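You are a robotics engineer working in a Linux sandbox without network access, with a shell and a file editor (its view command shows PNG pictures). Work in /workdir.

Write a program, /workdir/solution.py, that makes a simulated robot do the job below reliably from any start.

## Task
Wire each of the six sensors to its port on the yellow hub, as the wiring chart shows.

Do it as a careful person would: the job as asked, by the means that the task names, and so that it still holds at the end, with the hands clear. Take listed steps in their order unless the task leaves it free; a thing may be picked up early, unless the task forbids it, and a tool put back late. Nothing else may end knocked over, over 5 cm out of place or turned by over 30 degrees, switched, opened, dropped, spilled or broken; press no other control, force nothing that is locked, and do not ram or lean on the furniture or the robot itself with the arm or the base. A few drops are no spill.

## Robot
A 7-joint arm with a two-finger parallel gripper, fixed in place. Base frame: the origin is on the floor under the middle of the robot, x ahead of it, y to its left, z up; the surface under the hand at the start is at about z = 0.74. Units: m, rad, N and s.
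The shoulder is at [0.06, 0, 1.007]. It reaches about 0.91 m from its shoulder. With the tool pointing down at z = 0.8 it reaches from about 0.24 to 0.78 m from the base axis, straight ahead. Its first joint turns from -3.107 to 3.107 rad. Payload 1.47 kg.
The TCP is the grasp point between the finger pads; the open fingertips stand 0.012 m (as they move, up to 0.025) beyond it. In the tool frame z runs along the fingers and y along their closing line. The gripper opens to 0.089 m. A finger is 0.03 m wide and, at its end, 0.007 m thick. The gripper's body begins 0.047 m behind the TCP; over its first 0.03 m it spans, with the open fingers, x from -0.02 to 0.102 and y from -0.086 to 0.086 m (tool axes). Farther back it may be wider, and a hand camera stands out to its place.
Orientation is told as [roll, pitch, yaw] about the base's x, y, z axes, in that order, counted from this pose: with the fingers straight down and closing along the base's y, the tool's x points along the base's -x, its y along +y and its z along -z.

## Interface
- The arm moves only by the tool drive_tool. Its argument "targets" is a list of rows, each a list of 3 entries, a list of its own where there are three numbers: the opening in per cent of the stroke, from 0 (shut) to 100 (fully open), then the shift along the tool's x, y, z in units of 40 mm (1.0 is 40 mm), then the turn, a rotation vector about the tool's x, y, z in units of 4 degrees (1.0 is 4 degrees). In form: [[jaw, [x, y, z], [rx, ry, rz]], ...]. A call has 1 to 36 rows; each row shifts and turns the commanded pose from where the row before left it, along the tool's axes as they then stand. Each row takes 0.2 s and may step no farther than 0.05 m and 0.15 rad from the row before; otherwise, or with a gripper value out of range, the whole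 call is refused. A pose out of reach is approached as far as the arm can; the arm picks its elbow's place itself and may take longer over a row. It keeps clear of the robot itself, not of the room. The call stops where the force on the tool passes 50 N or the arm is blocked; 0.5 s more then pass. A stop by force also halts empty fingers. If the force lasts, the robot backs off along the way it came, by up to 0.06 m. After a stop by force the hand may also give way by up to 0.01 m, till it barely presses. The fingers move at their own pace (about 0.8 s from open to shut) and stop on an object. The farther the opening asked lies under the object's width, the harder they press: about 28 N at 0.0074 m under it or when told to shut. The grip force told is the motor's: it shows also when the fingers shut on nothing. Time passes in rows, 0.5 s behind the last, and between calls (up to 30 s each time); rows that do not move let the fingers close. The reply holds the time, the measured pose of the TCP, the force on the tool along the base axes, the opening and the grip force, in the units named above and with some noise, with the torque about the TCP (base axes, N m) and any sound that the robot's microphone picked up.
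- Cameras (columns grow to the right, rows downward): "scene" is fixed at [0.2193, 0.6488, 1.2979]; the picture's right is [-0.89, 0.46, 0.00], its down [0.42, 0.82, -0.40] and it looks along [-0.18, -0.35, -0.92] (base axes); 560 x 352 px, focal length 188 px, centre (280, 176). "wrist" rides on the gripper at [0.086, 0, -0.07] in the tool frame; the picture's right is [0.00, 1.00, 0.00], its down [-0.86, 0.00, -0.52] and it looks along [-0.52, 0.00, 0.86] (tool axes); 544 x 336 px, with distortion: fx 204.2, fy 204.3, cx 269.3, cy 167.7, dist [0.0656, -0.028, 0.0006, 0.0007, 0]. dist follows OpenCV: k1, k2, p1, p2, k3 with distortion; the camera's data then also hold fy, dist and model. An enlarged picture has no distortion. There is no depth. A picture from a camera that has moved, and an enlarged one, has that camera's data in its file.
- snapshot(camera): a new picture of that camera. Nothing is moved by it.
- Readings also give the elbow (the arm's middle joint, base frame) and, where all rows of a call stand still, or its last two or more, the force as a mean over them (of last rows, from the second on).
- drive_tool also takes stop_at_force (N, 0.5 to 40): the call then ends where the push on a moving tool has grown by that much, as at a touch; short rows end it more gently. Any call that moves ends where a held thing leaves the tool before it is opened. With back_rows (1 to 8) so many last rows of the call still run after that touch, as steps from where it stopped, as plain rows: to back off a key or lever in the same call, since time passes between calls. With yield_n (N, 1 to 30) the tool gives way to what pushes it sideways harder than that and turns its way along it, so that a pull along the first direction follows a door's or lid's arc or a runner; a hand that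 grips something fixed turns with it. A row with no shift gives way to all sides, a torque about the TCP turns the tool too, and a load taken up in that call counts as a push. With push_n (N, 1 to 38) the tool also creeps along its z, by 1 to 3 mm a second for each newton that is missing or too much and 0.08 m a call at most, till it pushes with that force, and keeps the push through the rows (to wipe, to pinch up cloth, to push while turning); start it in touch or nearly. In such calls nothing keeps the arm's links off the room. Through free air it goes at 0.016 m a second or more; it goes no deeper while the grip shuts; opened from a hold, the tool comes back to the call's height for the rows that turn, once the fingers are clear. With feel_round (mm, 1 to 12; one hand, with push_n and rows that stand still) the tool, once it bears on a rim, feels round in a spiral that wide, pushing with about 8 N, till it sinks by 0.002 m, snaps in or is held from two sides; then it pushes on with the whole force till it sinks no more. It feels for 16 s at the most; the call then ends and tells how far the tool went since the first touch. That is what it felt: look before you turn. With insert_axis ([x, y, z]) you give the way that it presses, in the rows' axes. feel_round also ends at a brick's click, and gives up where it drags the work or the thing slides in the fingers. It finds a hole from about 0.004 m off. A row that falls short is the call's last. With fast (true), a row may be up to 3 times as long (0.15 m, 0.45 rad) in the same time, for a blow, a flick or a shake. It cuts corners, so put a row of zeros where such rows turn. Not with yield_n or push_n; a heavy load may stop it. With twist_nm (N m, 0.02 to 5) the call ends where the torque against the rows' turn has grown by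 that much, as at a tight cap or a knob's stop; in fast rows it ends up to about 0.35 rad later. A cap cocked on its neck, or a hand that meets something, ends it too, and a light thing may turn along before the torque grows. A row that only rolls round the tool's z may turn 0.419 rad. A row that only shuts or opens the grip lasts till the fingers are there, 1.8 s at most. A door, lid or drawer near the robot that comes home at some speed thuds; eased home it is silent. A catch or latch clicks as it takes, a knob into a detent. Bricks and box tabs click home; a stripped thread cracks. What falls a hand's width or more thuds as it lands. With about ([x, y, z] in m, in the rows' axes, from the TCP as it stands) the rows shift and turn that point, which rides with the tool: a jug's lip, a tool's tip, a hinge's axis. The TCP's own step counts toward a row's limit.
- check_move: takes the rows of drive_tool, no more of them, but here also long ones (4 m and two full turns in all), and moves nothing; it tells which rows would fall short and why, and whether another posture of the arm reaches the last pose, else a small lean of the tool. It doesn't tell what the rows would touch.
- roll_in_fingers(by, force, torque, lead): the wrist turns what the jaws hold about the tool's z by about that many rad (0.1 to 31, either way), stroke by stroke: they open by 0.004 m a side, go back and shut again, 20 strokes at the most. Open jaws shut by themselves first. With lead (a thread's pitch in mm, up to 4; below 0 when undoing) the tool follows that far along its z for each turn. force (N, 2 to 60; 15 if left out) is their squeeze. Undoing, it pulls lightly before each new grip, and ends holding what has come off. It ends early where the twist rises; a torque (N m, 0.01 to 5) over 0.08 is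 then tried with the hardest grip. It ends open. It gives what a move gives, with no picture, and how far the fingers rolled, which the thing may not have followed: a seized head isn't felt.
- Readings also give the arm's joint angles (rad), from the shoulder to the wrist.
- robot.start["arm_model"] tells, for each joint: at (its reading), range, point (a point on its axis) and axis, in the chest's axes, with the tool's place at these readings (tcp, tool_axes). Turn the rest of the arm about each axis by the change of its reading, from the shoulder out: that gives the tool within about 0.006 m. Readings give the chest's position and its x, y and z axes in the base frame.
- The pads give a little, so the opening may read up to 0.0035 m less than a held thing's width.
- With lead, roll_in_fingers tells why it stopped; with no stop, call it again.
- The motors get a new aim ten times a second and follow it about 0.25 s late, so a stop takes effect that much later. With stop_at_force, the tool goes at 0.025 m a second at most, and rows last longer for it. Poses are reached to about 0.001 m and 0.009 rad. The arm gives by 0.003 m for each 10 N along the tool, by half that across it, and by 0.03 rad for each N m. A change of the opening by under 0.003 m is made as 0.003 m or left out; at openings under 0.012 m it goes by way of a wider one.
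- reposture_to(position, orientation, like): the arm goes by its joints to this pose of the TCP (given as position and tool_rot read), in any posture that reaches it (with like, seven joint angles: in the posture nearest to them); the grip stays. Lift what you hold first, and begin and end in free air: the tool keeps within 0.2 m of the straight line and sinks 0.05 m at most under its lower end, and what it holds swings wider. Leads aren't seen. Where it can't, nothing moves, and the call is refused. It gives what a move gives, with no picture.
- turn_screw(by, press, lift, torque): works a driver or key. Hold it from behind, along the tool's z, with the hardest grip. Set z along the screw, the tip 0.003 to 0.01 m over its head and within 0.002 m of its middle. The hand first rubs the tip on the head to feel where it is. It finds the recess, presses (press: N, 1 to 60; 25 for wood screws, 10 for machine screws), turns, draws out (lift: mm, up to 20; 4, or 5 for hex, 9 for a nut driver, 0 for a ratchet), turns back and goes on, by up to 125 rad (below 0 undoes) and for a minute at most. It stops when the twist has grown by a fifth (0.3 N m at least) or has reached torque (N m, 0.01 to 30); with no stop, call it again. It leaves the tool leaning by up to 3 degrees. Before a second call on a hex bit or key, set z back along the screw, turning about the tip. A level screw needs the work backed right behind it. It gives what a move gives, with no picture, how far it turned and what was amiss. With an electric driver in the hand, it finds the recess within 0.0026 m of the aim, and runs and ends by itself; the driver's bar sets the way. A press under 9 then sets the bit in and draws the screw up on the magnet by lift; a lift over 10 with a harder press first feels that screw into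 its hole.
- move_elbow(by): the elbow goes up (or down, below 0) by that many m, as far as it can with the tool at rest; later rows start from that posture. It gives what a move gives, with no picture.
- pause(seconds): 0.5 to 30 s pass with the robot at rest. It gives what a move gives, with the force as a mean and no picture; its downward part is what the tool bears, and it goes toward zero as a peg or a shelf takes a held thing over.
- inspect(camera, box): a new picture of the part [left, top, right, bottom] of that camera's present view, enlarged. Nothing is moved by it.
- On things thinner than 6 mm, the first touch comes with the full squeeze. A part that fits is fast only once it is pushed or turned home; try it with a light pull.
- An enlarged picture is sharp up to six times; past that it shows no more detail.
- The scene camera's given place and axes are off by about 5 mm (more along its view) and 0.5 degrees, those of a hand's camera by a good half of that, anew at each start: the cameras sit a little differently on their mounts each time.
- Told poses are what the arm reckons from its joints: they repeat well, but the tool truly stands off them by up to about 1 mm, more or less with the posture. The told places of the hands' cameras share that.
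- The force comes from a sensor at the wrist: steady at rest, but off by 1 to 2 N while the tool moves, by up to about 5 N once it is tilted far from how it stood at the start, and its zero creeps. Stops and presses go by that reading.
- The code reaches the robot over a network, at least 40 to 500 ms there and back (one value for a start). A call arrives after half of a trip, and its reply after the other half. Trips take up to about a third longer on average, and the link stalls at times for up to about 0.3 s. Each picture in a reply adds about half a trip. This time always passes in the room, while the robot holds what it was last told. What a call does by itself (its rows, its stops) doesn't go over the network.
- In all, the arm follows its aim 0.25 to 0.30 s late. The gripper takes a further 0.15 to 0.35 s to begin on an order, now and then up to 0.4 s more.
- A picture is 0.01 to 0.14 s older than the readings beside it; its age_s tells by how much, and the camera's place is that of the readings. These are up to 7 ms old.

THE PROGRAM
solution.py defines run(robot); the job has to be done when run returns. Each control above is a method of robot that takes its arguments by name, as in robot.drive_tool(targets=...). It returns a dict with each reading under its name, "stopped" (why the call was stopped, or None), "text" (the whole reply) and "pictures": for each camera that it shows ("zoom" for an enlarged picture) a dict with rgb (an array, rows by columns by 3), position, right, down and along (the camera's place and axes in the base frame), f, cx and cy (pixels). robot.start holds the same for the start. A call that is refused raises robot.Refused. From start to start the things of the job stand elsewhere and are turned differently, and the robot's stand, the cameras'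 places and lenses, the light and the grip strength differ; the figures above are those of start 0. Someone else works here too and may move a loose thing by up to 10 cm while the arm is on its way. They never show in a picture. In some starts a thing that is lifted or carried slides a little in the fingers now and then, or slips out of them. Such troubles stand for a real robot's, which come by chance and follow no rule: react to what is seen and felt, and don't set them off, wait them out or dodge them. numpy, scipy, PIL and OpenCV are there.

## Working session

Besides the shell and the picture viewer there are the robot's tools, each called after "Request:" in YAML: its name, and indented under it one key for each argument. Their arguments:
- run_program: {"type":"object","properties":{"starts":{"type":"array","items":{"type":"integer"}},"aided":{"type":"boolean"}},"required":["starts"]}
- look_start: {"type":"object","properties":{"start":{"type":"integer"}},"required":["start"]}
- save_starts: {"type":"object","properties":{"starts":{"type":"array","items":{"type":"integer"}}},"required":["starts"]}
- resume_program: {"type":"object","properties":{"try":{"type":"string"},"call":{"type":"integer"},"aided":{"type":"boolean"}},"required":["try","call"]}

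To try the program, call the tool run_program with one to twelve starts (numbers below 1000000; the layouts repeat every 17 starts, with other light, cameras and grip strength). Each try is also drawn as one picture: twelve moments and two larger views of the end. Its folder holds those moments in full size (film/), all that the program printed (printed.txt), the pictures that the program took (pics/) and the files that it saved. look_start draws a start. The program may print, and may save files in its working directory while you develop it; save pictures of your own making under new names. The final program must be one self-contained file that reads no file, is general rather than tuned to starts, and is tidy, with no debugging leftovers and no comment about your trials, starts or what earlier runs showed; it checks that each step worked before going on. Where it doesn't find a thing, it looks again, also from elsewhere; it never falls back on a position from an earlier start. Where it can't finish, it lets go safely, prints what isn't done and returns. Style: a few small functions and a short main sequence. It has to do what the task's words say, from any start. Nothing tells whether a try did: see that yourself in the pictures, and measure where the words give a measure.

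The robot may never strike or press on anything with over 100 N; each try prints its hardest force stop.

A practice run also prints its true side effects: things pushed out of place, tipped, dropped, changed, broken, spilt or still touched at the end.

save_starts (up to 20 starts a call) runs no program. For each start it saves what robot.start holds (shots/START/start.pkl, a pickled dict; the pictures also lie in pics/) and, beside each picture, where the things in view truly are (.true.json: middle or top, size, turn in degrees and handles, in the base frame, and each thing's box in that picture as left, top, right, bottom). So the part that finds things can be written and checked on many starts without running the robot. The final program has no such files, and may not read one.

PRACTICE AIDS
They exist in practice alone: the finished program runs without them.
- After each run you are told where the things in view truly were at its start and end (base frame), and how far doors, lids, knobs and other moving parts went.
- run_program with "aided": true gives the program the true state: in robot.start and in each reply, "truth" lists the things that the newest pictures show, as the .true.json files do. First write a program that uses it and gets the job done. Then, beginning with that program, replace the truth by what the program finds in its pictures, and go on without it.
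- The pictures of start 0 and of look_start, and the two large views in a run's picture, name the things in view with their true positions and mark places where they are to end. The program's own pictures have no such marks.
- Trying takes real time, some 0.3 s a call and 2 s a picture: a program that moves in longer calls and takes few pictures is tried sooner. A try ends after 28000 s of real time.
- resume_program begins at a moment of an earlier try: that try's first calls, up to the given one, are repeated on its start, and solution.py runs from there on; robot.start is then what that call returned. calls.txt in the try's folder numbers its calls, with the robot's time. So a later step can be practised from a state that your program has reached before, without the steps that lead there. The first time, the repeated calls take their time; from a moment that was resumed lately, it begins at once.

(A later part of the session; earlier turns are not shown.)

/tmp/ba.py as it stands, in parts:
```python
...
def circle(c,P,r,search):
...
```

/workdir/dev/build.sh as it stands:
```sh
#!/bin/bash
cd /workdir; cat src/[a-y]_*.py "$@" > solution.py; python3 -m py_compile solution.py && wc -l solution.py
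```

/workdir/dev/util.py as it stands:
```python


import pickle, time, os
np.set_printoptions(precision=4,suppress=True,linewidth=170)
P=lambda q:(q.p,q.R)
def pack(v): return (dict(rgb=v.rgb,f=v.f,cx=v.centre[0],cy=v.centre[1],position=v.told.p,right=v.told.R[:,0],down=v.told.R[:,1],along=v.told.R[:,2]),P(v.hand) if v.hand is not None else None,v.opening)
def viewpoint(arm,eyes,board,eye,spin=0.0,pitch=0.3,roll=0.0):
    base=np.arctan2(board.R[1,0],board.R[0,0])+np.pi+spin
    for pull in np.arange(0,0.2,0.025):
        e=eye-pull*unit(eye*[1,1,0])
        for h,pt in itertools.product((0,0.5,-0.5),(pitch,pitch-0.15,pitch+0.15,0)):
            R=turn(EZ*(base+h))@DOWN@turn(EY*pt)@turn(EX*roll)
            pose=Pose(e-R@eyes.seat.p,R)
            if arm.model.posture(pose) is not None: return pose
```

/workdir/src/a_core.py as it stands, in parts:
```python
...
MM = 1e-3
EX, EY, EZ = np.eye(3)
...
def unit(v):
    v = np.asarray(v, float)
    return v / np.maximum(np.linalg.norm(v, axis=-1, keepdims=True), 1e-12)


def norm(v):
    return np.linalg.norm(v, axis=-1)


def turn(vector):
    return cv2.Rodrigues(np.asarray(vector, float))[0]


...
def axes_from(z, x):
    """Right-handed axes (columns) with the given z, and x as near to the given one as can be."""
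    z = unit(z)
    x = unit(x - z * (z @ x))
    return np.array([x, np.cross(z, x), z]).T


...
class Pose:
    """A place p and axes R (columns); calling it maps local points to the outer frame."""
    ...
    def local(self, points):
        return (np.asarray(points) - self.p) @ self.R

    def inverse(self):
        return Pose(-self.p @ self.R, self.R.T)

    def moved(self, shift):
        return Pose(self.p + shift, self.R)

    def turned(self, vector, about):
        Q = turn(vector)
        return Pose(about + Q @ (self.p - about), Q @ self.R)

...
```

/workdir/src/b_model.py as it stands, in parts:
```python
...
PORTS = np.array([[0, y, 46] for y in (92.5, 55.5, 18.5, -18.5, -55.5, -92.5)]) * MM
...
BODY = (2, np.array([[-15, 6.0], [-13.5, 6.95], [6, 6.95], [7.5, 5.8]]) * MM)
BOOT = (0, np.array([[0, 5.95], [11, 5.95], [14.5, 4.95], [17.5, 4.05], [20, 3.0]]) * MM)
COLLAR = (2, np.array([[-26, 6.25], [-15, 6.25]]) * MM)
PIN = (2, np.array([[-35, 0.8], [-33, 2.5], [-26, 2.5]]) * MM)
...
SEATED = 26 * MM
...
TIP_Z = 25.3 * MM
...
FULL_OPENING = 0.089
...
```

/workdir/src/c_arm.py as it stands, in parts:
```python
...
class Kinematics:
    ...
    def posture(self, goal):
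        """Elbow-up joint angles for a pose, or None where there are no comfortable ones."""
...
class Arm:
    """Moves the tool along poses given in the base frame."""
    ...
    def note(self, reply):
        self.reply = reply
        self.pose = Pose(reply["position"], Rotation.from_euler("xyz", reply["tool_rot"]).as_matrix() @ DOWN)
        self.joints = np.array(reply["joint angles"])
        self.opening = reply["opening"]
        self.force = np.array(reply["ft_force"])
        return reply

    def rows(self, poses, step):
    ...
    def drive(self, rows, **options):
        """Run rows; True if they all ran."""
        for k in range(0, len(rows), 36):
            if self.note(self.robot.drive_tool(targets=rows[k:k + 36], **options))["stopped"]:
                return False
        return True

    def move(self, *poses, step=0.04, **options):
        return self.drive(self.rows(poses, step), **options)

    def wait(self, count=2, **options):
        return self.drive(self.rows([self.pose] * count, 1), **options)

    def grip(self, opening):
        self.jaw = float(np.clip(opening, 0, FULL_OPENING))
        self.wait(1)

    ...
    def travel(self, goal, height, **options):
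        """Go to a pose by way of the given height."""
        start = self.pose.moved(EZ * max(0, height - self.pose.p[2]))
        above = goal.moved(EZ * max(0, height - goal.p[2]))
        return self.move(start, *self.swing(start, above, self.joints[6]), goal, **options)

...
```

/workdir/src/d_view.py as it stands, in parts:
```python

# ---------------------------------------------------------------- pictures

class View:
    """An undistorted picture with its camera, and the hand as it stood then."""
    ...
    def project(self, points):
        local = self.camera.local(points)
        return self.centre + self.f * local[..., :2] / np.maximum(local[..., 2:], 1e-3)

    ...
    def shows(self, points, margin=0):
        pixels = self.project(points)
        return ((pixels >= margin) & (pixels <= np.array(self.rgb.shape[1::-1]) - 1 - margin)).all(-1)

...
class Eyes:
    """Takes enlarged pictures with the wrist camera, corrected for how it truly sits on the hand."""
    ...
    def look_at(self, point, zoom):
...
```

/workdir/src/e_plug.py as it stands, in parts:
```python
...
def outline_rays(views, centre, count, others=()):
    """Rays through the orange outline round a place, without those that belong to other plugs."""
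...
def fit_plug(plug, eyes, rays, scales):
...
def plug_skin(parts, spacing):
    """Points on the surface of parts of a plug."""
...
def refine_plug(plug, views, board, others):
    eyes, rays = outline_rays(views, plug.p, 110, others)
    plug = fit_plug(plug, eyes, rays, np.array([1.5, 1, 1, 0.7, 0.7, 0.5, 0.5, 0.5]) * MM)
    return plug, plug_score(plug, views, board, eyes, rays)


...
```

```bash
cd /workdir; tail -3 runs/007_start5/calls.txt | cut -c1-200; cat >> dev/util.py <<'E'
def setup(robot,run):
    d=pickle.load(open(f'/workdir/runs/{run}/log.pkl','rb'))
    st=pickle.load(open('/workdir/dev/start_%s.pkl'%run.split('start')[1],'rb'))
    class R:
        def __getattr__(s,k): return getattr(robot,k)
    r=R();r.start=st
    arm=Arm(r);eyes=Eyes(r,arm);eyes.mount=Pose(*d['mount']);arm.note(robot.pause(seconds=0.5));arm.jaw=min(arm.opening,FULL_OPENING)
    return arm,eyes,Pose(*d['board']),[Pose(*p) for p in d['plugs']]
def draw(view,plugs=(),cords=(),scale=1.0,pts=None):
    im=cv2.resize(view.rgb[:,:,::-1],None,fx=scale,fy=scale,interpolation=cv2.INTER_CUBIC)
    F=lambda P:np.round(((view.project(P)+.5)*scale-.5)*16).astype(np.int32)
    for k,p in enumerate(plugs):
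        if not view.shows(p.p,-200): continue
        for part in (BODY,BOOT,COLLAR,PIN):
            cv2.polylines(im,[cv2.convexHull(F(p(plug_skin((part,),0.001))))],True,(0,255,0) if part is BODY or part is BOOT else (255,255,0),1,cv2.LINE_AA,4)
        cv2.putText(im,str(k),tuple((F(p.p)//16).tolist()),0,.4,(255,255,255))
    for c in cords:
        cv2.polylines(im,[F(c)],False,(255,255,0),1,cv2.LINE_AA,4)
    if pts is not None:
        for q in F(pts): cv2.circle(im,tuple(q.tolist()),16,(255,0,255),-1,cv2.LINE_AA,4)
    return im
SHOTS=[]
def shot(label,im):
    im=np.ascontiguousarray(im);cv2.putText(im,label,(3,14),0,0.5,(0,255,255),1);SHOTS.append(cv2.resize(im,(544,336)))
    L=SHOTS+[SHOTS[0]*0]*(-len(SHOTS)%3)
    cv2.imwrite('sheet.png',np.vstack([np.hstack(L[i:i+3]) for i in range(0,len(L),3)]))
def scene_shot(robot,label,point,zoom=6):
    v=View(robot.start['pictures']['scene']) if 'scene' in robot.start.get('pictures',{}) else None
    c=v.project(point);h=np.array([280,176])/zoom;c=np.clip(c,h,np.array([560,352])-h)
    shot(label,robot.inspect(camera='scene',box=np.r_[c-h,c+h].tolist())['pictures']['zoom']['rgb'][:,:,::-1])
def fmt(p): return '%s z%s x%s'%((p.p*1e3).round(1),p.R[:,2].round(2),p.R[:,0].round(2))
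E
for s in 4 5 13; do cp shots/$s/start.pkl dev/start_$s.pkl; done
python3 - <<'E'
import pickle
d=pickle.load(open('/workdir/dev/start_5.pkl','rb'));print(d.keys());print(d['arm_model']['range'])
E
cat > dev/e6.py <<'E'
def held(eyes,arm,B,guess,label,zoom=3):
    v=eyes.look_at(guess([0,0,-0.012]),zoom)
    e,r=outline_rays([v],guess.p,200)
    p=fit_plug(guess,e,r,np.array([2,1.5,1,1,.7,.7,.5,.5,.5])*MM)
    shot(label,draw(v,[p]));print(label,fmt(arm.pose.inverse()@p));return p
def run(robot):
    arm,eyes,B,plugs=setup(robot,'007_start5');robot=arm.robot
    plug=min(plugs,key=lambda p:norm(B.local(p.p)-[.075,-.023,.038]));print(fmt(B.inverse()@plug))
    R=axes_from(-plug.R[:,2],plug.R[:,0])
    inhand=np.array([0,0,TIP_Z-0.012])
    g=Pose(plug.p-R@inhand,R)
    arm.grip(0.03);arm.travel(g.moved(EZ*.04),0.9)
    held(eyes,arm,B,plug,'above')
    arm.move(g,step=.01,stop_at_force=5);held(eyes,arm,B,plug,'at')
    arm.grip(0);arm.wait(2);print(arm.reply['text'])
    H=arm.pose.inverse()@held(eyes,arm,B,plug,'shut')
    arm.move(arm.pose.moved(EZ*.065),step=.02);arm.wait(2);print(arm.force)
    H=arm.pose.inverse()@held(eyes,arm,B,arm.pose@H,'lifted')
    goal=Pose(B(PORTS[0]+EZ*SEATED),B.R)
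    arm.move((goal@H.inverse()).moved(EZ*.015),step=.02);arm.wait(2);print(arm.force)
    H=arm.pose.inverse()@held(eyes,arm,B,arm.pose@H,'over')
    scene_shot(robot,'over',goal.p)
    g=goal@H.inverse()
    for dz in np.arange(12,-6,-1):
        arm.move(g.moved(EZ*dz*MM));arm.wait(2)
        print(dz,((arm.pose.p-g.p)*1e3).round(1),arm.force,arm.reply['moment'],[l for l in arm.reply['text'].split('\n') if 'sound' in l or 'click' in l])
        if arm.force[2]>32: break
    print(arm.reply['text'])
    held(eyes,arm,B,arm.pose@H,'in')
    arm.grip(0.03);arm.move(arm.pose.moved(EZ*.05));held(eyes,arm,B,goal,'out')
    scene_shot(robot,'out',goal.p)
E
dev/build.sh dev/util.py dev/e6.py
```

```text
32 42.4 s inspect
33 42.7 s inspect
34 47.7 s inspect
dict_keys(['stopped', 'text', 't', 'position', 'tool_rot', 'ft_force', 'moment', 'opening', 'grip_force', 'joint angles', 'elbow', 'chest position', 'chest axes', 'pictures', 'arm_model'])
[[-3.05433, 3.05433], [-2.02458, 2.05949], [-3.05433, 3.05433], [-0.05236, 3.15905], [-3.05433, 3.05433], [-1.65806, 3.10669], [-3.05433, 3.05433]]
812 solution.py
```

Request:
resume_program:
  try: "007_start5"
  call: 33

```text
start 5: the program ran to its end; ended at 83 s after 35 calls; force stops 0; side effects: none; picture: runs/008_start5/film.png
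truly, at the start (base frame, m): yellow sensor lead middle [0.692, 0.275, 0.765]; orange sensor plug middle [0.759, 0.289, 0.746], turned 14.0 degrees; orange sensor plug middle [0.611, 0.284, 0.747], turned -168.0 degrees; white sensor lead middle [0.798, 0.102, 0.764]; orange sensor plug middle [0.755, 0.101, 0.747], turned 16.0 degrees; orange sensor plug middle [0.74, 0.037, 0.746], turned 104.0 degrees; black sensor lead middle [0.615, 0.02, 0.778]; orange sensor plug middle [0.639, -0.077, 0.762], turned 155.0 degrees; orange sensor plug middle [0.644, 0.183, 0.752], turned -125.0 degrees; green sensor lead middle [0.767, -0.101, 0.754]; orange sensor plug middle [0.681, -0.073, 0.765], turned -90.0 degrees; orange sensor plug middle [0.681, -0.127, 0.765], turned -90.0 degrees; red sensor lead middle [0.649, -0.138, 0.755]; orange sensor plug middle [0.642, -0.236, 0.757], turned 179.0 degrees; orange sensor plug middle [0.64, 0.006, 0.749], turned 18.0 degrees; purple sensor lead middle [0.645, -0.329, 0.772]
truly, at the end (base frame, m): yellow sensor lead middle [0.692, 0.275, 0.765]; orange sensor plug middle [0.759, 0.289, 0.746], turned 14.0 degrees; orange sensor plug middle [0.611, 0.284, 0.747], turned -168.0 degrees; white sensor lead middle [0.798, 0.102, 0.764]; orange sensor plug middle [0.755, 0.101, 0.747], turned 16.0 degrees; orange sensor plug middle [0.741, 0.037, 0.746], turned 105.0 degrees; black sensor lead middle [0.617, 0.018, 0.778]; orange sensor plug middle [0.641, -0.079, 0.761], turned 154.0 degrees; orange sensor plug middle [0.643, 0.183, 0.751], turned 87.0 degrees; green sensor lead middle [0.736, -0.027, 0.753]; orange sensor plug middle [0.643, 0.028, 0.761], turned -102.0 degrees; orange sensor plug middle [0.679, -0.122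, 0.765], turned -44.0 degrees; red sensor lead middle [0.648, -0.138, 0.755]; orange sensor plug middle [0.642, -0.237, 0.757], turned 179.0 degrees; orange sensor plug middle [0.641, 0.006, 0.749], turned 17.0 degrees; purple sensor lead middle [0.645, -0.329, 0.772]
[ 74.5 -23.   37.9] z[-0.07 -0.04  1.  ] x[1.   0.01 0.07]
above [-3.8  1.5 54. ] z[ 0.06 -0.09 -0.99] x[1.   0.02 0.06]
at [6.  1.5 2.9] z[ 0.24  0.07 -0.97] x[ 0.97 -0.03  0.24]
t: 55.4
position: [0.6725, -0.0746, 0.7913]
tool_rot: [-0.035, 0.07, -3.137]
ft_force: [0.0, 0.3, 0.1]
mean force: [0.0, 0.35, 0.16]
moment: [-0.05, 0.0, 0.0]
opening: 0.0141
grip_force: 27.5
joint angles: [-0.475, 0.703, 0.41, 1.648, -0.304, 0.792, 0.042]
elbow: [0.2709, -0.0852, 1.1988]
joints allow a turn about the tool's z of: [3.665, -3.491]
chest position: [-0.0001, -0.0, 1.0071]
chest axes: [[1.0, 0.0, 0.0], [0.0, 1.0, 0.0], [0.0, 0.0, 1.0]]
shut [ 7.9  0.7 -0.9] z[ 0.54  0.02 -0.84] x[0.84 0.03 0.54]
[ 0.   0.3 -0.3]
lifted [6.5 0.7 6.2] z[ 0.7   0.04 -0.71] x[0.71 0.07 0.7 ]
[ 1.1  2.1 -0.3]
over [11.9  0.1 -3.1] z[ 0.82 -0.02 -0.57] x[0.57 0.08 0.82]
12 [-0.4 -0.5 12.3] [1.5 1.5 1.7] [-0.27, 0.08, -0.3] []
11 [-0.2 -0.2 12.1] [-0.5  1.2  5.3] [-0.31, 0.1, -0.34] []
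10 [-0.1 -0.3 12.2] [-2.3  1.3  8.7] [-0.34, 0.11, -0.35] []
9 [-0.2 -0.2 12.1] [-3.6  0.4 13.8] [-0.38, 0.06, -0.35] []
8 [-0.2 -0.3 12. ] [-6.1  0.2 20.9] [-0.45, 0.03, -0.36] []
7 [-0.1 -0.4 12. ] [-10.1   0.6  29.6] [-0.53, 0.02, -0.46] []
6 [-0.2 -0.2 11.9] [-14.9  -0.6  40.3] [-0.63, 0.0, -0.47] []
t: 78.2
position: [0.5952, 0.0411, 0.8124]
tool_rot: [-0.023, 0.972, -3.082]
ft_force: [-14.9, -0.6, 40.3]
mean force: [-14.93, -0.57, 40.35]
moment: [-0.63, 0.0, -0.47]
opening: 0.0141
grip_force: 27.9
joint angles: [0.52, 0.63, -0.511, 2.532, -0.194, -0.956, 0.375]
elbow: [0.255, 0.082, 1.217]
joints allow a turn about the tool's z of: [5.061, -5.061]
chest position: [-0.001, -0.0002, 1.0069]
chest axes: [[1.0, 0.0, 0.0012], [0.0, 1.0, 0.0001], [-0.0012, -0.0001, 1.0]]
in [10.8  0.5 -2.1] z[ 0.81  0.01 -0.58] x[0.58 0.05 0.81]
out [-12.8   3.2  19.2] z[ 0.76 -0.02 -0.64] x[0.55 0.53 0.64]
```

View /workdir/runs/008_start5/sheet.png

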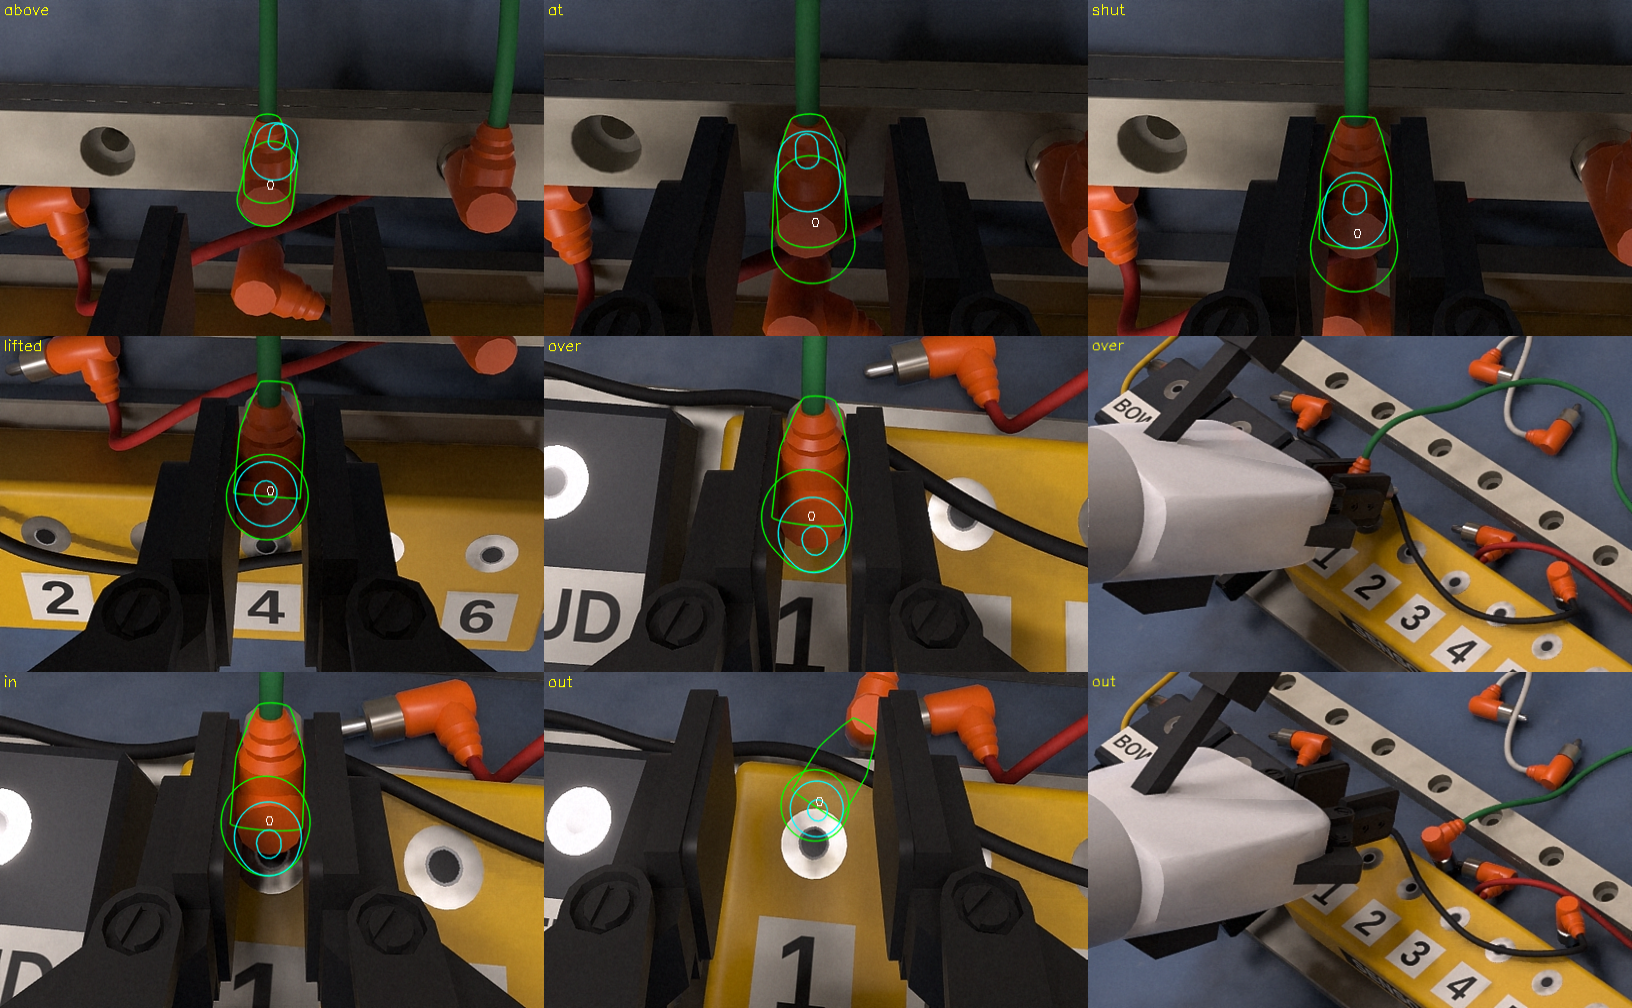

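```bash
cd /workdir; cat > dev/e6.py <<'E'
def held(eyes,arm,B,guess,label,zoom=4):
    v=eyes.look_at(guess([0,0,-0.012]),zoom)
    shot(label,draw(v,[guess]));return v
def run(robot):
    arm,eyes,B,plugs=setup(robot,'007_start5');robot=arm.robot
    plug=min(plugs,key=lambda p:norm(B.local(p.p)-[.075,-.023,.038]));print(fmt(B.inverse()@plug))
    R=axes_from(-plug.R[:,2],-plug.R[:,0])
    inhand=np.array([0,0,TIP_Z-0.012])
    g=Pose(plug.p-R@inhand,R)
    arm.grip(0.03);arm.travel(g.moved(EZ*.04),0.9);print(arm.joints)
    arm.move(g,step=.01,stop_at_force=5);held(eyes,arm,B,plug,'at')
    arm.grip(0);arm.wait(2)
    H=arm.pose.inverse()@plug;H.p[1]=0;held(eyes,arm,B,arm.pose@H,'shut')
    arm.move(arm.pose.moved(EZ*.075),step=.02);arm.wait(2);print(arm.force)
    held(eyes,arm,B,arm.pose@H,'lifted')
    goal=Pose(B(PORTS[0]+EZ*SEATED),B.R@turn(EZ*np.pi))
    arm.travel((goal@H.inverse()).moved(EZ*.015),arm.pose.p[2]);arm.wait(2);print(arm.force,arm.joints)
    held(eyes,arm,B,arm.pose@H,'over')
    scene_shot(robot,'over',goal.p)
    g=goal@H.inverse()
    arm.move(g.moved(EZ*.012));arm.wait(2)
    for dz in np.arange(11,-12,-1):
        arm.drive([[0,[0,0,1/40],[0,0,0]]]+[[0,[0,0,0],[0,0,0]]]*2)
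        print(dz,((arm.pose.p-g.p)*1e3).round(1),arm.force,arm.reply['moment'],[l for l in arm.reply['text'].split('\n') if 'sound' in l or 'click' in l])
        if arm.force[2]>32: break
    print(arm.reply['text'],arm.reply.keys())
    held(eyes,arm,B,arm.pose@H,'in')
    arm.grip(0.03);arm.move(arm.pose.moved(EZ*.05));held(eyes,arm,B,goal,'out')
    scene_shot(robot,'out',goal.p)
E
dev/build.sh dev/util.py dev/e6.py
```

```text
810 solution.py
```

Request:
resume_program:
  try: "007_start5"
  call: 33

```text
start 5: the program ran to its end; ended at 104 s after 45 calls; force stops 0; side effects: none; picture: runs/009_start5/film.png
truly, at the start (base frame, m): yellow sensor lead middle [0.692, 0.275, 0.765]; orange sensor plug middle [0.759, 0.289, 0.746], turned 14.0 degrees; orange sensor plug middle [0.611, 0.284, 0.747], turned -168.0 degrees; white sensor lead middle [0.798, 0.102, 0.764]; orange sensor plug middle [0.755, 0.101, 0.747], turned 16.0 degrees; orange sensor plug middle [0.74, 0.037, 0.746], turned 104.0 degrees; black sensor lead middle [0.615, 0.02, 0.778]; orange sensor plug middle [0.639, -0.077, 0.762], turned 155.0 degrees; orange sensor plug middle [0.644, 0.183, 0.752], turned -125.0 degrees; green sensor lead middle [0.767, -0.101, 0.754]; orange sensor plug middle [0.681, -0.073, 0.765], turned -90.0 degrees; orange sensor plug middle [0.681, -0.127, 0.765], turned -90.0 degrees; red sensor lead middle [0.649, -0.138, 0.755]; orange sensor plug middle [0.642, -0.236, 0.757], turned 179.0 degrees; orange sensor plug middle [0.64, 0.006, 0.749], turned 18.0 degrees; purple sensor lead middle [0.645, -0.329, 0.772]
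truly, at the end (base frame, m): yellow sensor lead middle [0.692, 0.275, 0.765]; orange sensor plug middle [0.611, 0.284, 0.747], turned -168.0 degrees; white sensor lead middle [0.798, 0.102, 0.764]; orange sensor plug middle [0.755, 0.101, 0.747], turned 16.0 degrees; orange sensor plug middle [0.74, 0.037, 0.746], turned 104.0 degrees; black sensor lead middle [0.62, 0.018, 0.776]; orange sensor plug middle [0.643, -0.079, 0.761], turned 154.0 degrees; orange sensor plug middle [0.643, 0.184, 0.752], turned -23.0 degrees; green sensor lead middle [0.635, 0.017, 0.775]; orange sensor plug middle [0.594, 0.043, 0.798], turned 86.0 degrees; orange sensor plug middle [0.673, -0.12, 0.765], turned 8.0 degrees; red sensor lead middle [0.649, -0.138, 0.755]; orange sensor plug middle [0.642, -0.236, 0.757], turned 179.0 degrees; orange sensor plug middle [0.64, 0.006, 0.749], turned 18.0 degrees; purple sensor lead middle [0.645, -0.329, 0.772]; orange sensor plug middle [0.711, -0.394, 0.746], turned 69.0 degrees
[ 74.5 -23.   37.9] z[-0.07 -0.04  1.  ] x[1.   0.01 0.07]
[-0.133  0.597 -0.002  1.628  0.061  0.855  2.964]
[-0.1  0.2 -0.2]
[-0.3  0.1 -0.3] [-0.405  0.442  0.531  1.909 -0.288  0.864  0.276]
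11 [ 0.  -0.  11.2] [-0.1  0.2 -0.2] [-0.03, -0.01, 0.01] []
10 [ 0.1 -0.2 10.3] [-0.2 -0.1 -0.2] [0.0, -0.02, 0.0] []
9 [0.1 0.2 9.2] [-0.2  0.1 -0.4] [-0.01, -0.04, 0.01] []
8 [-0.1  0.1  8.7] [-1.1  0.7  0.8] [0.04, 0.01, 0.0] []
7 [-0.3  0.2  8.1] [-0.7  0.4  1.2] [0.02, 0.0, 0.01] []
6 [-0.2  0.3  7.1] [-1.1  0.3  2.9] [0.01, 0.04, 0.01] []
5 [-0.2  0.3  6.8] [-1.6  0.1  3.9] [0.02, 0.04, 0.01] []
4 [-0.1  0.4  6.2] [-2.3  0.2  5. ] [0.0, 0.06, 0.01] []
3 [0.  0.4 5.9] [-2.6  0.   5.6] [0.02, 0.09, 0.01] []
2 [0.  0.4 5.8] [-3.7  0.   7.9] [0.0, 0.13, 0.01] []
1 [0.  0.4 4.7] [-3.6  0.1  7.9] [-0.01, 0.16, 0.0] []
0 [0.  0.4 4.3] [-4.4  0.   9.4] [0.0, 0.19, 0.01] []
-1 [0.1 0.5 4.2] [-4.7  0.   9.7] [-0.01, 0.19, 0.01] []
-2 [0.2 0.6 3.9] [-5.3  0.  11.2] [-0.02, 0.2, 0.01] []
-3 [0.4 0.7 3.5] [-5.8 -0.1 12.9] [0.0, 0.25, 0.01] []
-4 [0.7 0.5 3.3] [-6.1 -0.1 13.5] [-0.01, 0.25, 0.01] []
-5 [0.7 0.5 3.1] [-5.6  0.5 14.3] [0.0, 0.22, 0.0] []
-6 [ 0.5  0.5 -1. ] [-2.6  1.   9.2] [0.04, 0.12, 0.0] []
-7 [ 0.6  0.6 -1. ] [-3.7  0.8 11.2] [0.04, 0.16, 0.01] []
-8 [ 0.6  0.6 -1. ] [-4.7  0.8 13. ] [0.03, 0.19, 0.01] []
-9 [ 0.7  0.6 -1.1] [-5.3  0.6 14.8] [0.04, 0.22, 0.01] []
-10 [ 0.9  0.6 -1.1] [-6.4  0.4 16.6] [0.04, 0.22, 0.01] []
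-11 [ 1.   0.6 -1.2] [-7.5  0.3 18.5] [0.02, 0.23, 0.01] []
t: 99.2
position: [0.6011, 0.0419, 0.824]
tool_rot: [0.0, 0.0, 3.14]
ft_force: [-7.5, 0.3, 18.5]
mean force: [-7.46, 0.32, 18.45]
moment: [0.02, 0.23, 0.01]
opening: 0.0141
grip_force: 27.5
joint angles: [-0.389, 0.475, 0.513, 1.911, -0.309, 0.833, 0.29]
elbow: [0.2321, -0.0419, 1.247]
joints allow a turn about the tool's z of: [3.665, -3.84]
chest position: [-0.0006, -0.0, 1.0071]
chest axes: [[1.0, 0.0, 0.0005], [0.0, 1.0, 0.0], [-0.0005, 0.0, 1.0]] dict_keys(['stopped', 'text', 't', 'position', 'tool_rot', 'ft_force', 'mean force', 'moment', 'opening', 'grip_force', 'joint angles', 'elbow', "joints allow a turn about the tool's z of", 'chest position', 'chest axes', 'pictures'])
```

View /workdir/runs/009_start5/sheet.png

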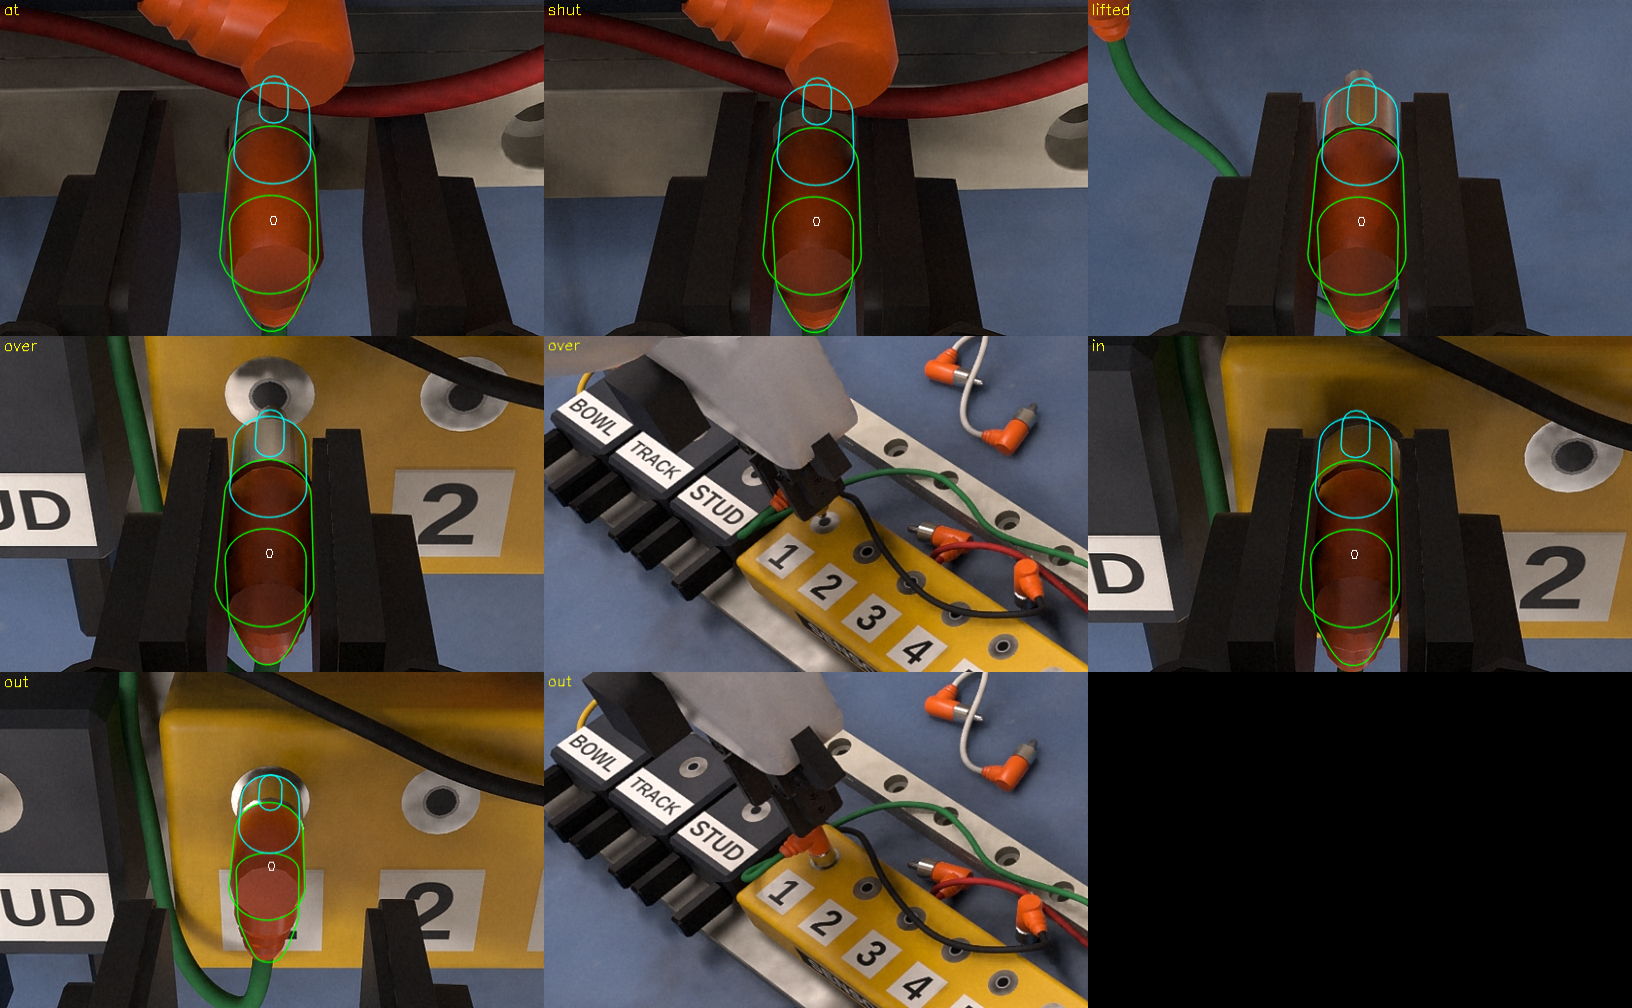

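```bash
cd /workdir; cat > dev/e7.py <<'E'
def held(eyes,arm,B,guess,label,zoom=3.2,fit=False):
    v=eyes.look_at(guess([0,0,-0.008]),zoom)
    if fit:
        e,r=outline_rays([v],guess.p,200)
        guess=fit_plug(guess,e,r,np.array([2,1.5,1,1,.7,.7,.5,.5,.5])*MM);print(label,fmt(arm.pose.inverse()@guess))
    shot(label,draw(v,[guess]));return guess
def close_look(arm,eyes,B,plug,g):
    vs=[]
    for dy in (-1,1):
        p=g.moved(EZ*.05).turned(g.R[:,0]*0.3*dy,plug.p)
        arm.travel(p,0.86);vs.append(eyes.look_at(plug([4,0,-10]*np.ones(3)*MM),5))
    new,s=refine_plug(plug,vs,B,[]);print('refine',s,fmt(plug.inverse()@new))
    for v in vs: shot('look',draw(v,[new]))
    return new
def boot_grasp(plug,B,gap=1.0):
    up=np.sign(plug.R[2,1]);x=unit(-plug.R[:,0]*[1,1,0])
    R=axes_from(-EZ,x)
    p=plug.p-x*(15.5+7+gap)*MM;p[2]=B.p[2]+TIP_Z+1.2*MM
    return Pose(p,R)
def run(robot):
    arm,eyes,B,plugs=setup(robot,'007_start5');robot=arm.robot
    plug=min(plugs,key=lambda p:norm(p.p-[.74,.037,.746]));print(fmt(B.inverse()@plug))
    arm.grip(0.024)
    plug=close_look(arm,eyes,B,plug,boot_grasp(plug,B));g=boot_grasp(plug,B)
    print(arm.model.posture(g))
    arm.move(g.moved(EZ*.02));arm.move(g.moved(EZ*.02));arm.move(g,step=.005,stop_at_force=4);print(arm.reply['stopped'],(arm.pose.p-g.p)*1e3);held(eyes,arm,B,plug,'at')
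    arm.grip(0);arm.wait(2);print(arm.opening,arm.force)
    H=arm.pose.inverse()@plug;print(fmt(H))
    arm.move(arm.pose.moved(EZ*.09),step=.02);arm.wait(2);print(arm.opening,arm.force)
    H=arm.pose.inverse()@held(eyes,arm,B,arm.pose@H,'lifted',fit=True)
    s=-np.sign(H.R[1,2])   # pin along s*y
    def hand(tilt,at):
        z=B.R@[np.sin(tilt),0,-np.cos(tilt)];y=s*B.R@[-np.cos(tilt),0,-np.sin(tilt)]
        R=np.array([np.cross(y,z),y,z]).T
        return Pose(B(at)-R@H.p,R)
    Y=0.09
    arm.travel(hand(0.8,[.055,Y,.10]),arm.pose.p[2]);arm.move(hand(0.8,[.052,Y,.065]));arm.wait(2);print(arm.joints,arm.force)
    held(eyes,arm,B,arm.pose@H,'tilted');scene_shot(robot,'tilted',B([.05,Y,.06]))
    for x in np.arange(48,25,-3):
        arm.move(hand(0.8,[x*MM,Y,.065]));arm.wait(2);print(x,B.local(arm.pose(H.p))*1e3,arm.force,arm.reply['moment'],arm.opening)
        if x in (39,27): held(eyes,arm,B,arm.pose@H,'x%d'%x)
    scene_shot(robot,'rolled',B([.05,Y,.06]))
    for t in np.arange(0.7,-0.01,-0.1):
        arm.move(hand(t,[.027,Y,.068]));arm.wait(2);print('%.1f'%t,B.local(arm.pose(H.p))*1e3,arm.force,arm.reply['moment'],arm.opening)
    held(eyes,arm,B,arm.pose@H,'up');scene_shot(robot,'up',B([.05,Y,.06]))
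E
dev/build.sh dev/util.py dev/e7.py
```

```text
826 solution.py
```

Request:
resume_program:
  try: "007_start5"
  call: 33

```text
start 5: the program ran to its end; ended at 106 s after 57 calls; force stops 1, the hardest at 50 N; side effects: none; picture: runs/010_start5/film.png
truly, at the start (base frame, m): yellow sensor lead middle [0.692, 0.275, 0.765]; orange sensor plug middle [0.759, 0.289, 0.746], turned 14.0 degrees; orange sensor plug middle [0.611, 0.284, 0.747], turned -168.0 degrees; white sensor lead middle [0.798, 0.102, 0.764]; orange sensor plug middle [0.755, 0.101, 0.747], turned 16.0 degrees; orange sensor plug middle [0.74, 0.037, 0.746], turned 104.0 degrees; black sensor lead middle [0.615, 0.02, 0.778]; orange sensor plug middle [0.639, -0.077, 0.762], turned 155.0 degrees; orange sensor plug middle [0.644, 0.183, 0.752], turned -125.0 degrees; green sensor lead middle [0.767, -0.101, 0.754]; orange sensor plug middle [0.681, -0.073, 0.765], turned -90.0 degrees; orange sensor plug middle [0.681, -0.127, 0.765], turned -90.0 degrees; red sensor lead middle [0.649, -0.138, 0.755]; orange sensor plug middle [0.642, -0.236, 0.757], turned 179.0 degrees; orange sensor plug middle [0.64, 0.006, 0.749], turned 18.0 degrees; purple sensor lead middle [0.645, -0.329, 0.772]
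truly, at the end (base frame, m): yellow sensor lead middle [0.692, 0.275, 0.765]; white sensor lead middle [0.672, 0.108, 0.766]; orange sensor plug middle [0.721, 0.063, 0.747], turned 119.0 degrees; orange sensor plug middle [0.666, 0.041, 0.766], turned -178.0 degrees; black sensor lead middle [0.617, 0.025, 0.775]; orange sensor plug middle [0.637, -0.073, 0.762], turned 159.0 degrees; green sensor lead middle [0.767, -0.101, 0.754]; orange sensor plug middle [0.681, -0.073, 0.765], turned -90.0 degrees; orange sensor plug middle [0.681, -0.127, 0.765], turned -90.0 degrees; red sensor lead middle [0.649, -0.138, 0.755]; orange sensor plug middle [0.646, -0.237, 0.756], turned -179.0 degrees; orange sensor plug middle [0.64, 0.006, 0.749], turned 18.0 degrees; purple sensor lead middle [0.645, -0.329, 0.772]; orange sensor plug middle [0.711, -0.394, 0.746], turned 69.0 degrees; orange sensor plug middle [0.642, -0.366, 0.746], turned 160.0 degrees
[128.5  78.2   6.4] z[-0.95 -0.32 -0.07] x[-0.31  0.94 -0.13]
refine 1.009314245248802 [ 0.  -0.2  0.8] z[ 0.07 -0.07  1.  ] x[ 1.    0.04 -0.06]
[ 0.0748  0.9033  0.      1.2811 -0.0001  0.957   1.3986]
None [ 0.848  -0.3091  0.5239]
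0.008 [-0.2  0.1 -0.1]
[23.3  0.5 20.4] z[0.   1.   0.01] x[-0.99  0.    0.16]
0.008 [-0.2  0.1 -0.2]
lifted [22.9  0.5 20.7] z[0.02 1.   0.03] x[-0.94  0.    0.33]
[-0.478  0.459  0.45   2.058 -2.59   0.162  0.834] [ 1.1  2.1 -0.2]
48 [48.0001 89.475  65.0919] [ 1.2  2.2 -0.4] [-0.24, 0.09, -0.23] 0.008
45 [46.5493 90.0887 64.6619] [ 3.7  2.4 -0.3] [-0.22, 0.01, -0.29] 0.008
42 [43.288  89.8926 66.3683] [4.9 2.  0.8] [-0.2, -0.06, -0.31] 0.008
39 [41.1939 88.9338 67.3446] [6.7 1.6 2.8] [-0.16, -0.1, -0.36] 0.008
36 [39.0772 87.7302 68.0683] [9.3 0.3 6.5] [-0.13, -0.21, -0.43] 0.008
33 [34.8588 88.2015 68.2077] [10.9 -2.  11.1] [-0.12, -0.31, -0.44] 0.008
30 [32.3589 88.766  69.7827] [12.1 -2.1 16. ] [-0.06, -0.4, -0.5] 0.008
27 [30.573  89.5504 70.5218] [13.7 -2.6 22.8] [0.1, -0.57, -0.52] 0.008
0.7 [26.572  90.2934 73.003 ] [10.2 -3.4 28.8] [0.09, -0.56, -0.41] 0.0076
0.6 [27.0759 90.1176 73.2058] [10.2 -4.4 33.8] [0.18, -0.57, -0.37] 0.0076
0.5 [16.0498 88.6004 51.6148] [0.  0.4 2.7] [-0.25, 0.02, -0.12] 0.0
0.4 [26.0663 90.0257 66.4858] [ 0.3  1.2 -0.2] [-0.17, 0.04, -0.07] 0.0
0.3 [27.2232 89.8269 67.6262] [ 0.1  0.8 -0.1] [-0.12, 0.01, -0.03] 0.0
0.2 [27.454  90.0669 68.3301] [-0.2  0.5 -0.2] [-0.08, -0.03, 0.0] 0.0
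0.1 [26.7252 90.4608 67.5583] [-0.1  0.1 -0.3] [-0.03, -0.02, 0.01] 0.0
0.0 [26.9887 89.6848 67.8248] [-0.3  0.  -0.3] [0.0, -0.04, 0.01] 0.0
```

View /workdir/runs/010_start5/sheet.png

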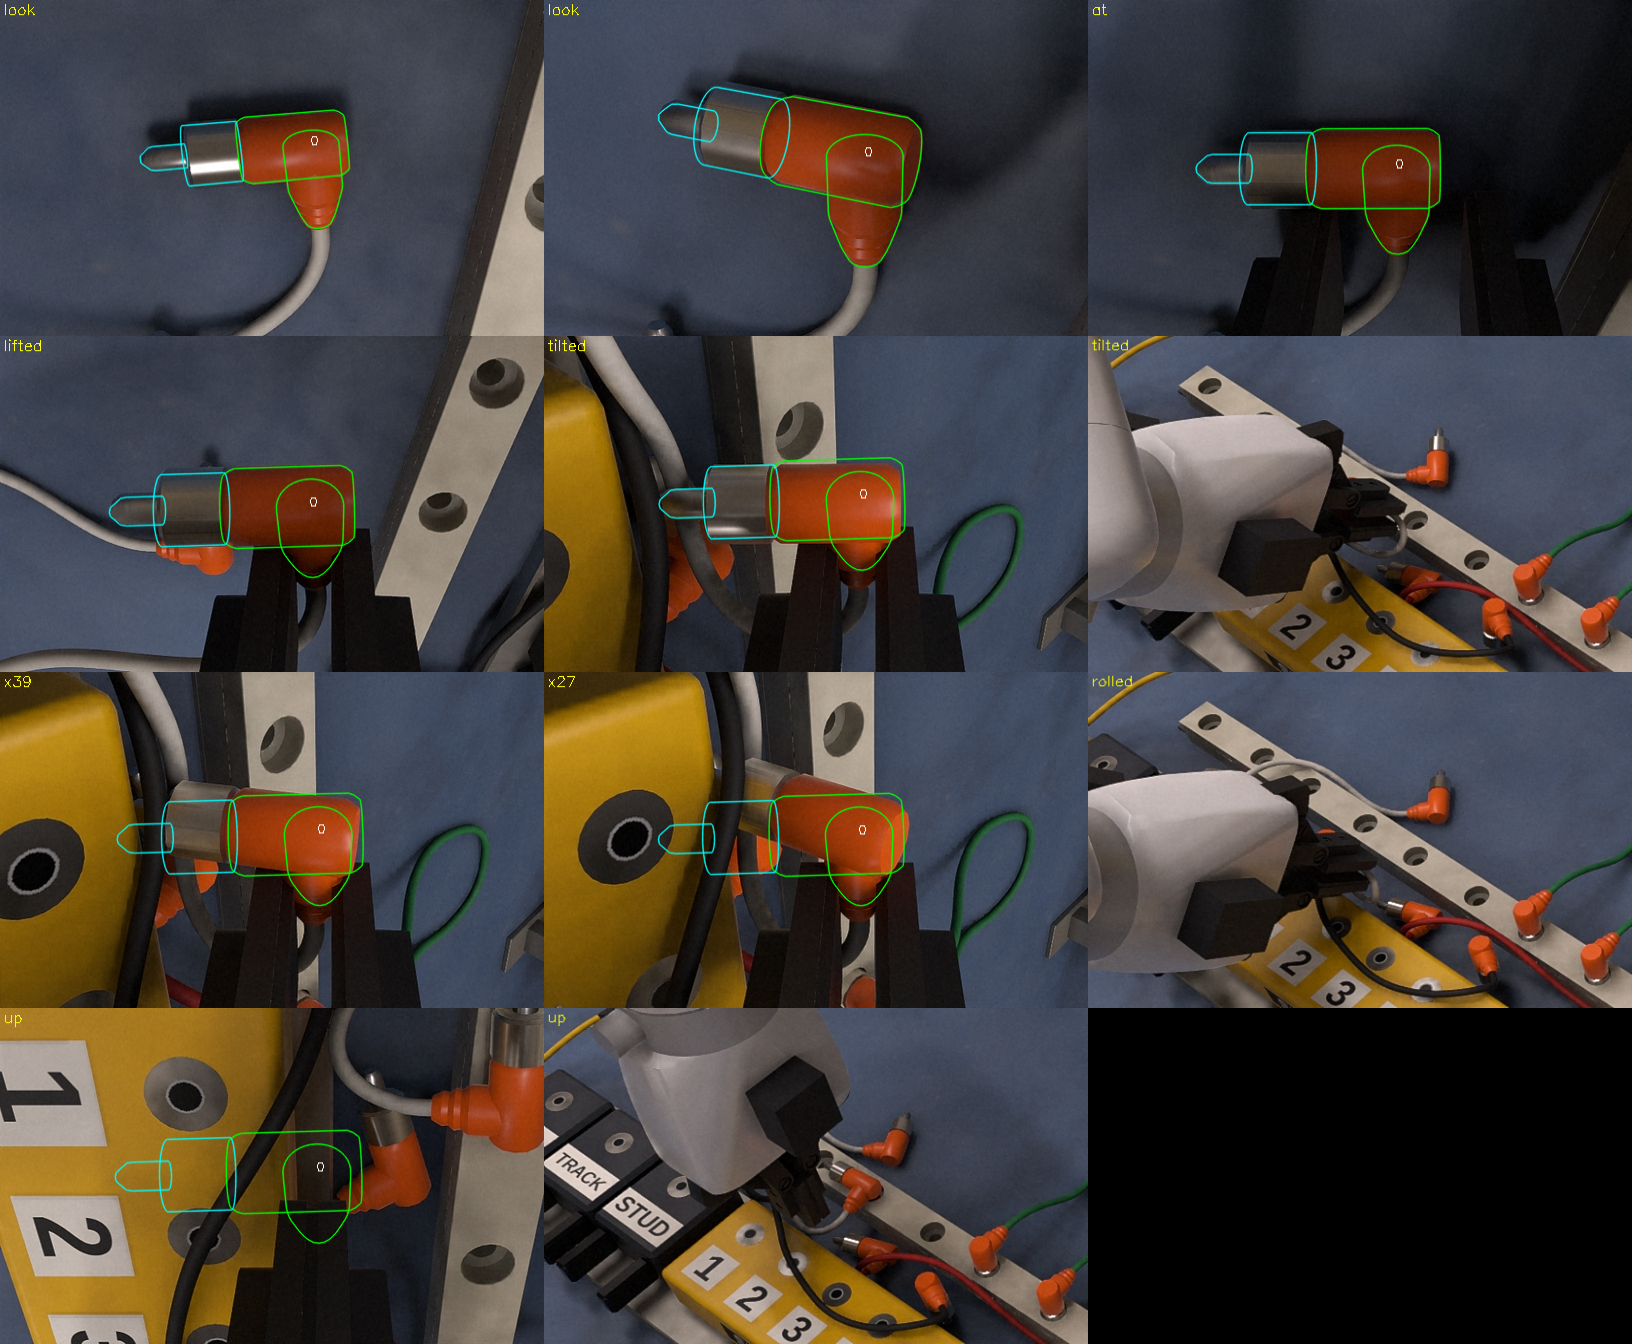

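```bash
cd /workdir; python3 - <<'E'
s=open('dev/e7.py').read()
a=s.index('    Y=0.09')
s=s[:a]+'''    Y=0.03;L=0.0335;lean=0.45
    def at(e,back=0): return [0.087+L*np.cos(e)+0.002+back,Y,0.007+0.006*(e-lean)+L*np.sin(e)]
    arm.travel(hand(lean,at(lean,0.008)).moved(EZ*.02),arm.pose.p[2]);arm.move(hand(lean,at(lean,0.004)),step=.01);arm.wait(2);print(arm.joints,arm.force)
    held(eyes,arm,B,arm.pose@H,'tilted');scene_shot(robot,'tilted',B([.1,Y,.03]))
    last=hand(lean,at(lean,0.004));f0=arm.force
    def go(p):
        nonlocal last
        m=arm.pose;arm.pose=last;rows=arm.rows([p,p,p],0.002);arm.drive(rows);last=p
        print(((arm.pose.p-p.p)*1e3).round(1),(arm.force-f0).round(1),arm.reply['moment'],arm.opening)
    for e in np.linspace(lean,np.pi/2,9):
        go(hand(lean,at(e)))
    held(eyes,arm,B,arm.pose@H,'rolled');scene_shot(robot,'rolled',B([.1,Y,.03]))
    for t in np.linspace(lean,0,4)[1:]:
        go(hand(t,at(np.pi/2)))
    go(hand(0,at(np.pi/2,0.005)));arm.move(arm.pose.moved(EZ*.05))
    H=Pose(H.p,H.R@turn(EX*np.pi/2)) if (H.R@turn(EX*np.pi/2))[2,2]<0 else Pose(H.p,H.R@turn(-EX*np.pi/2))
    p=held(eyes,arm,B,arm.pose@H,'up',fit=True);scene_shot(robot,'up',B([.1,Y,.07]))
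    pickle.dump(P(arm.pose.inverse()@p),open('/workdir/dev/H.pkl','wb'))
'''
open('dev/e7.py','w').write(s)
E
dev/build.sh dev/util.py dev/e7.py
```

```text
834 solution.py
```

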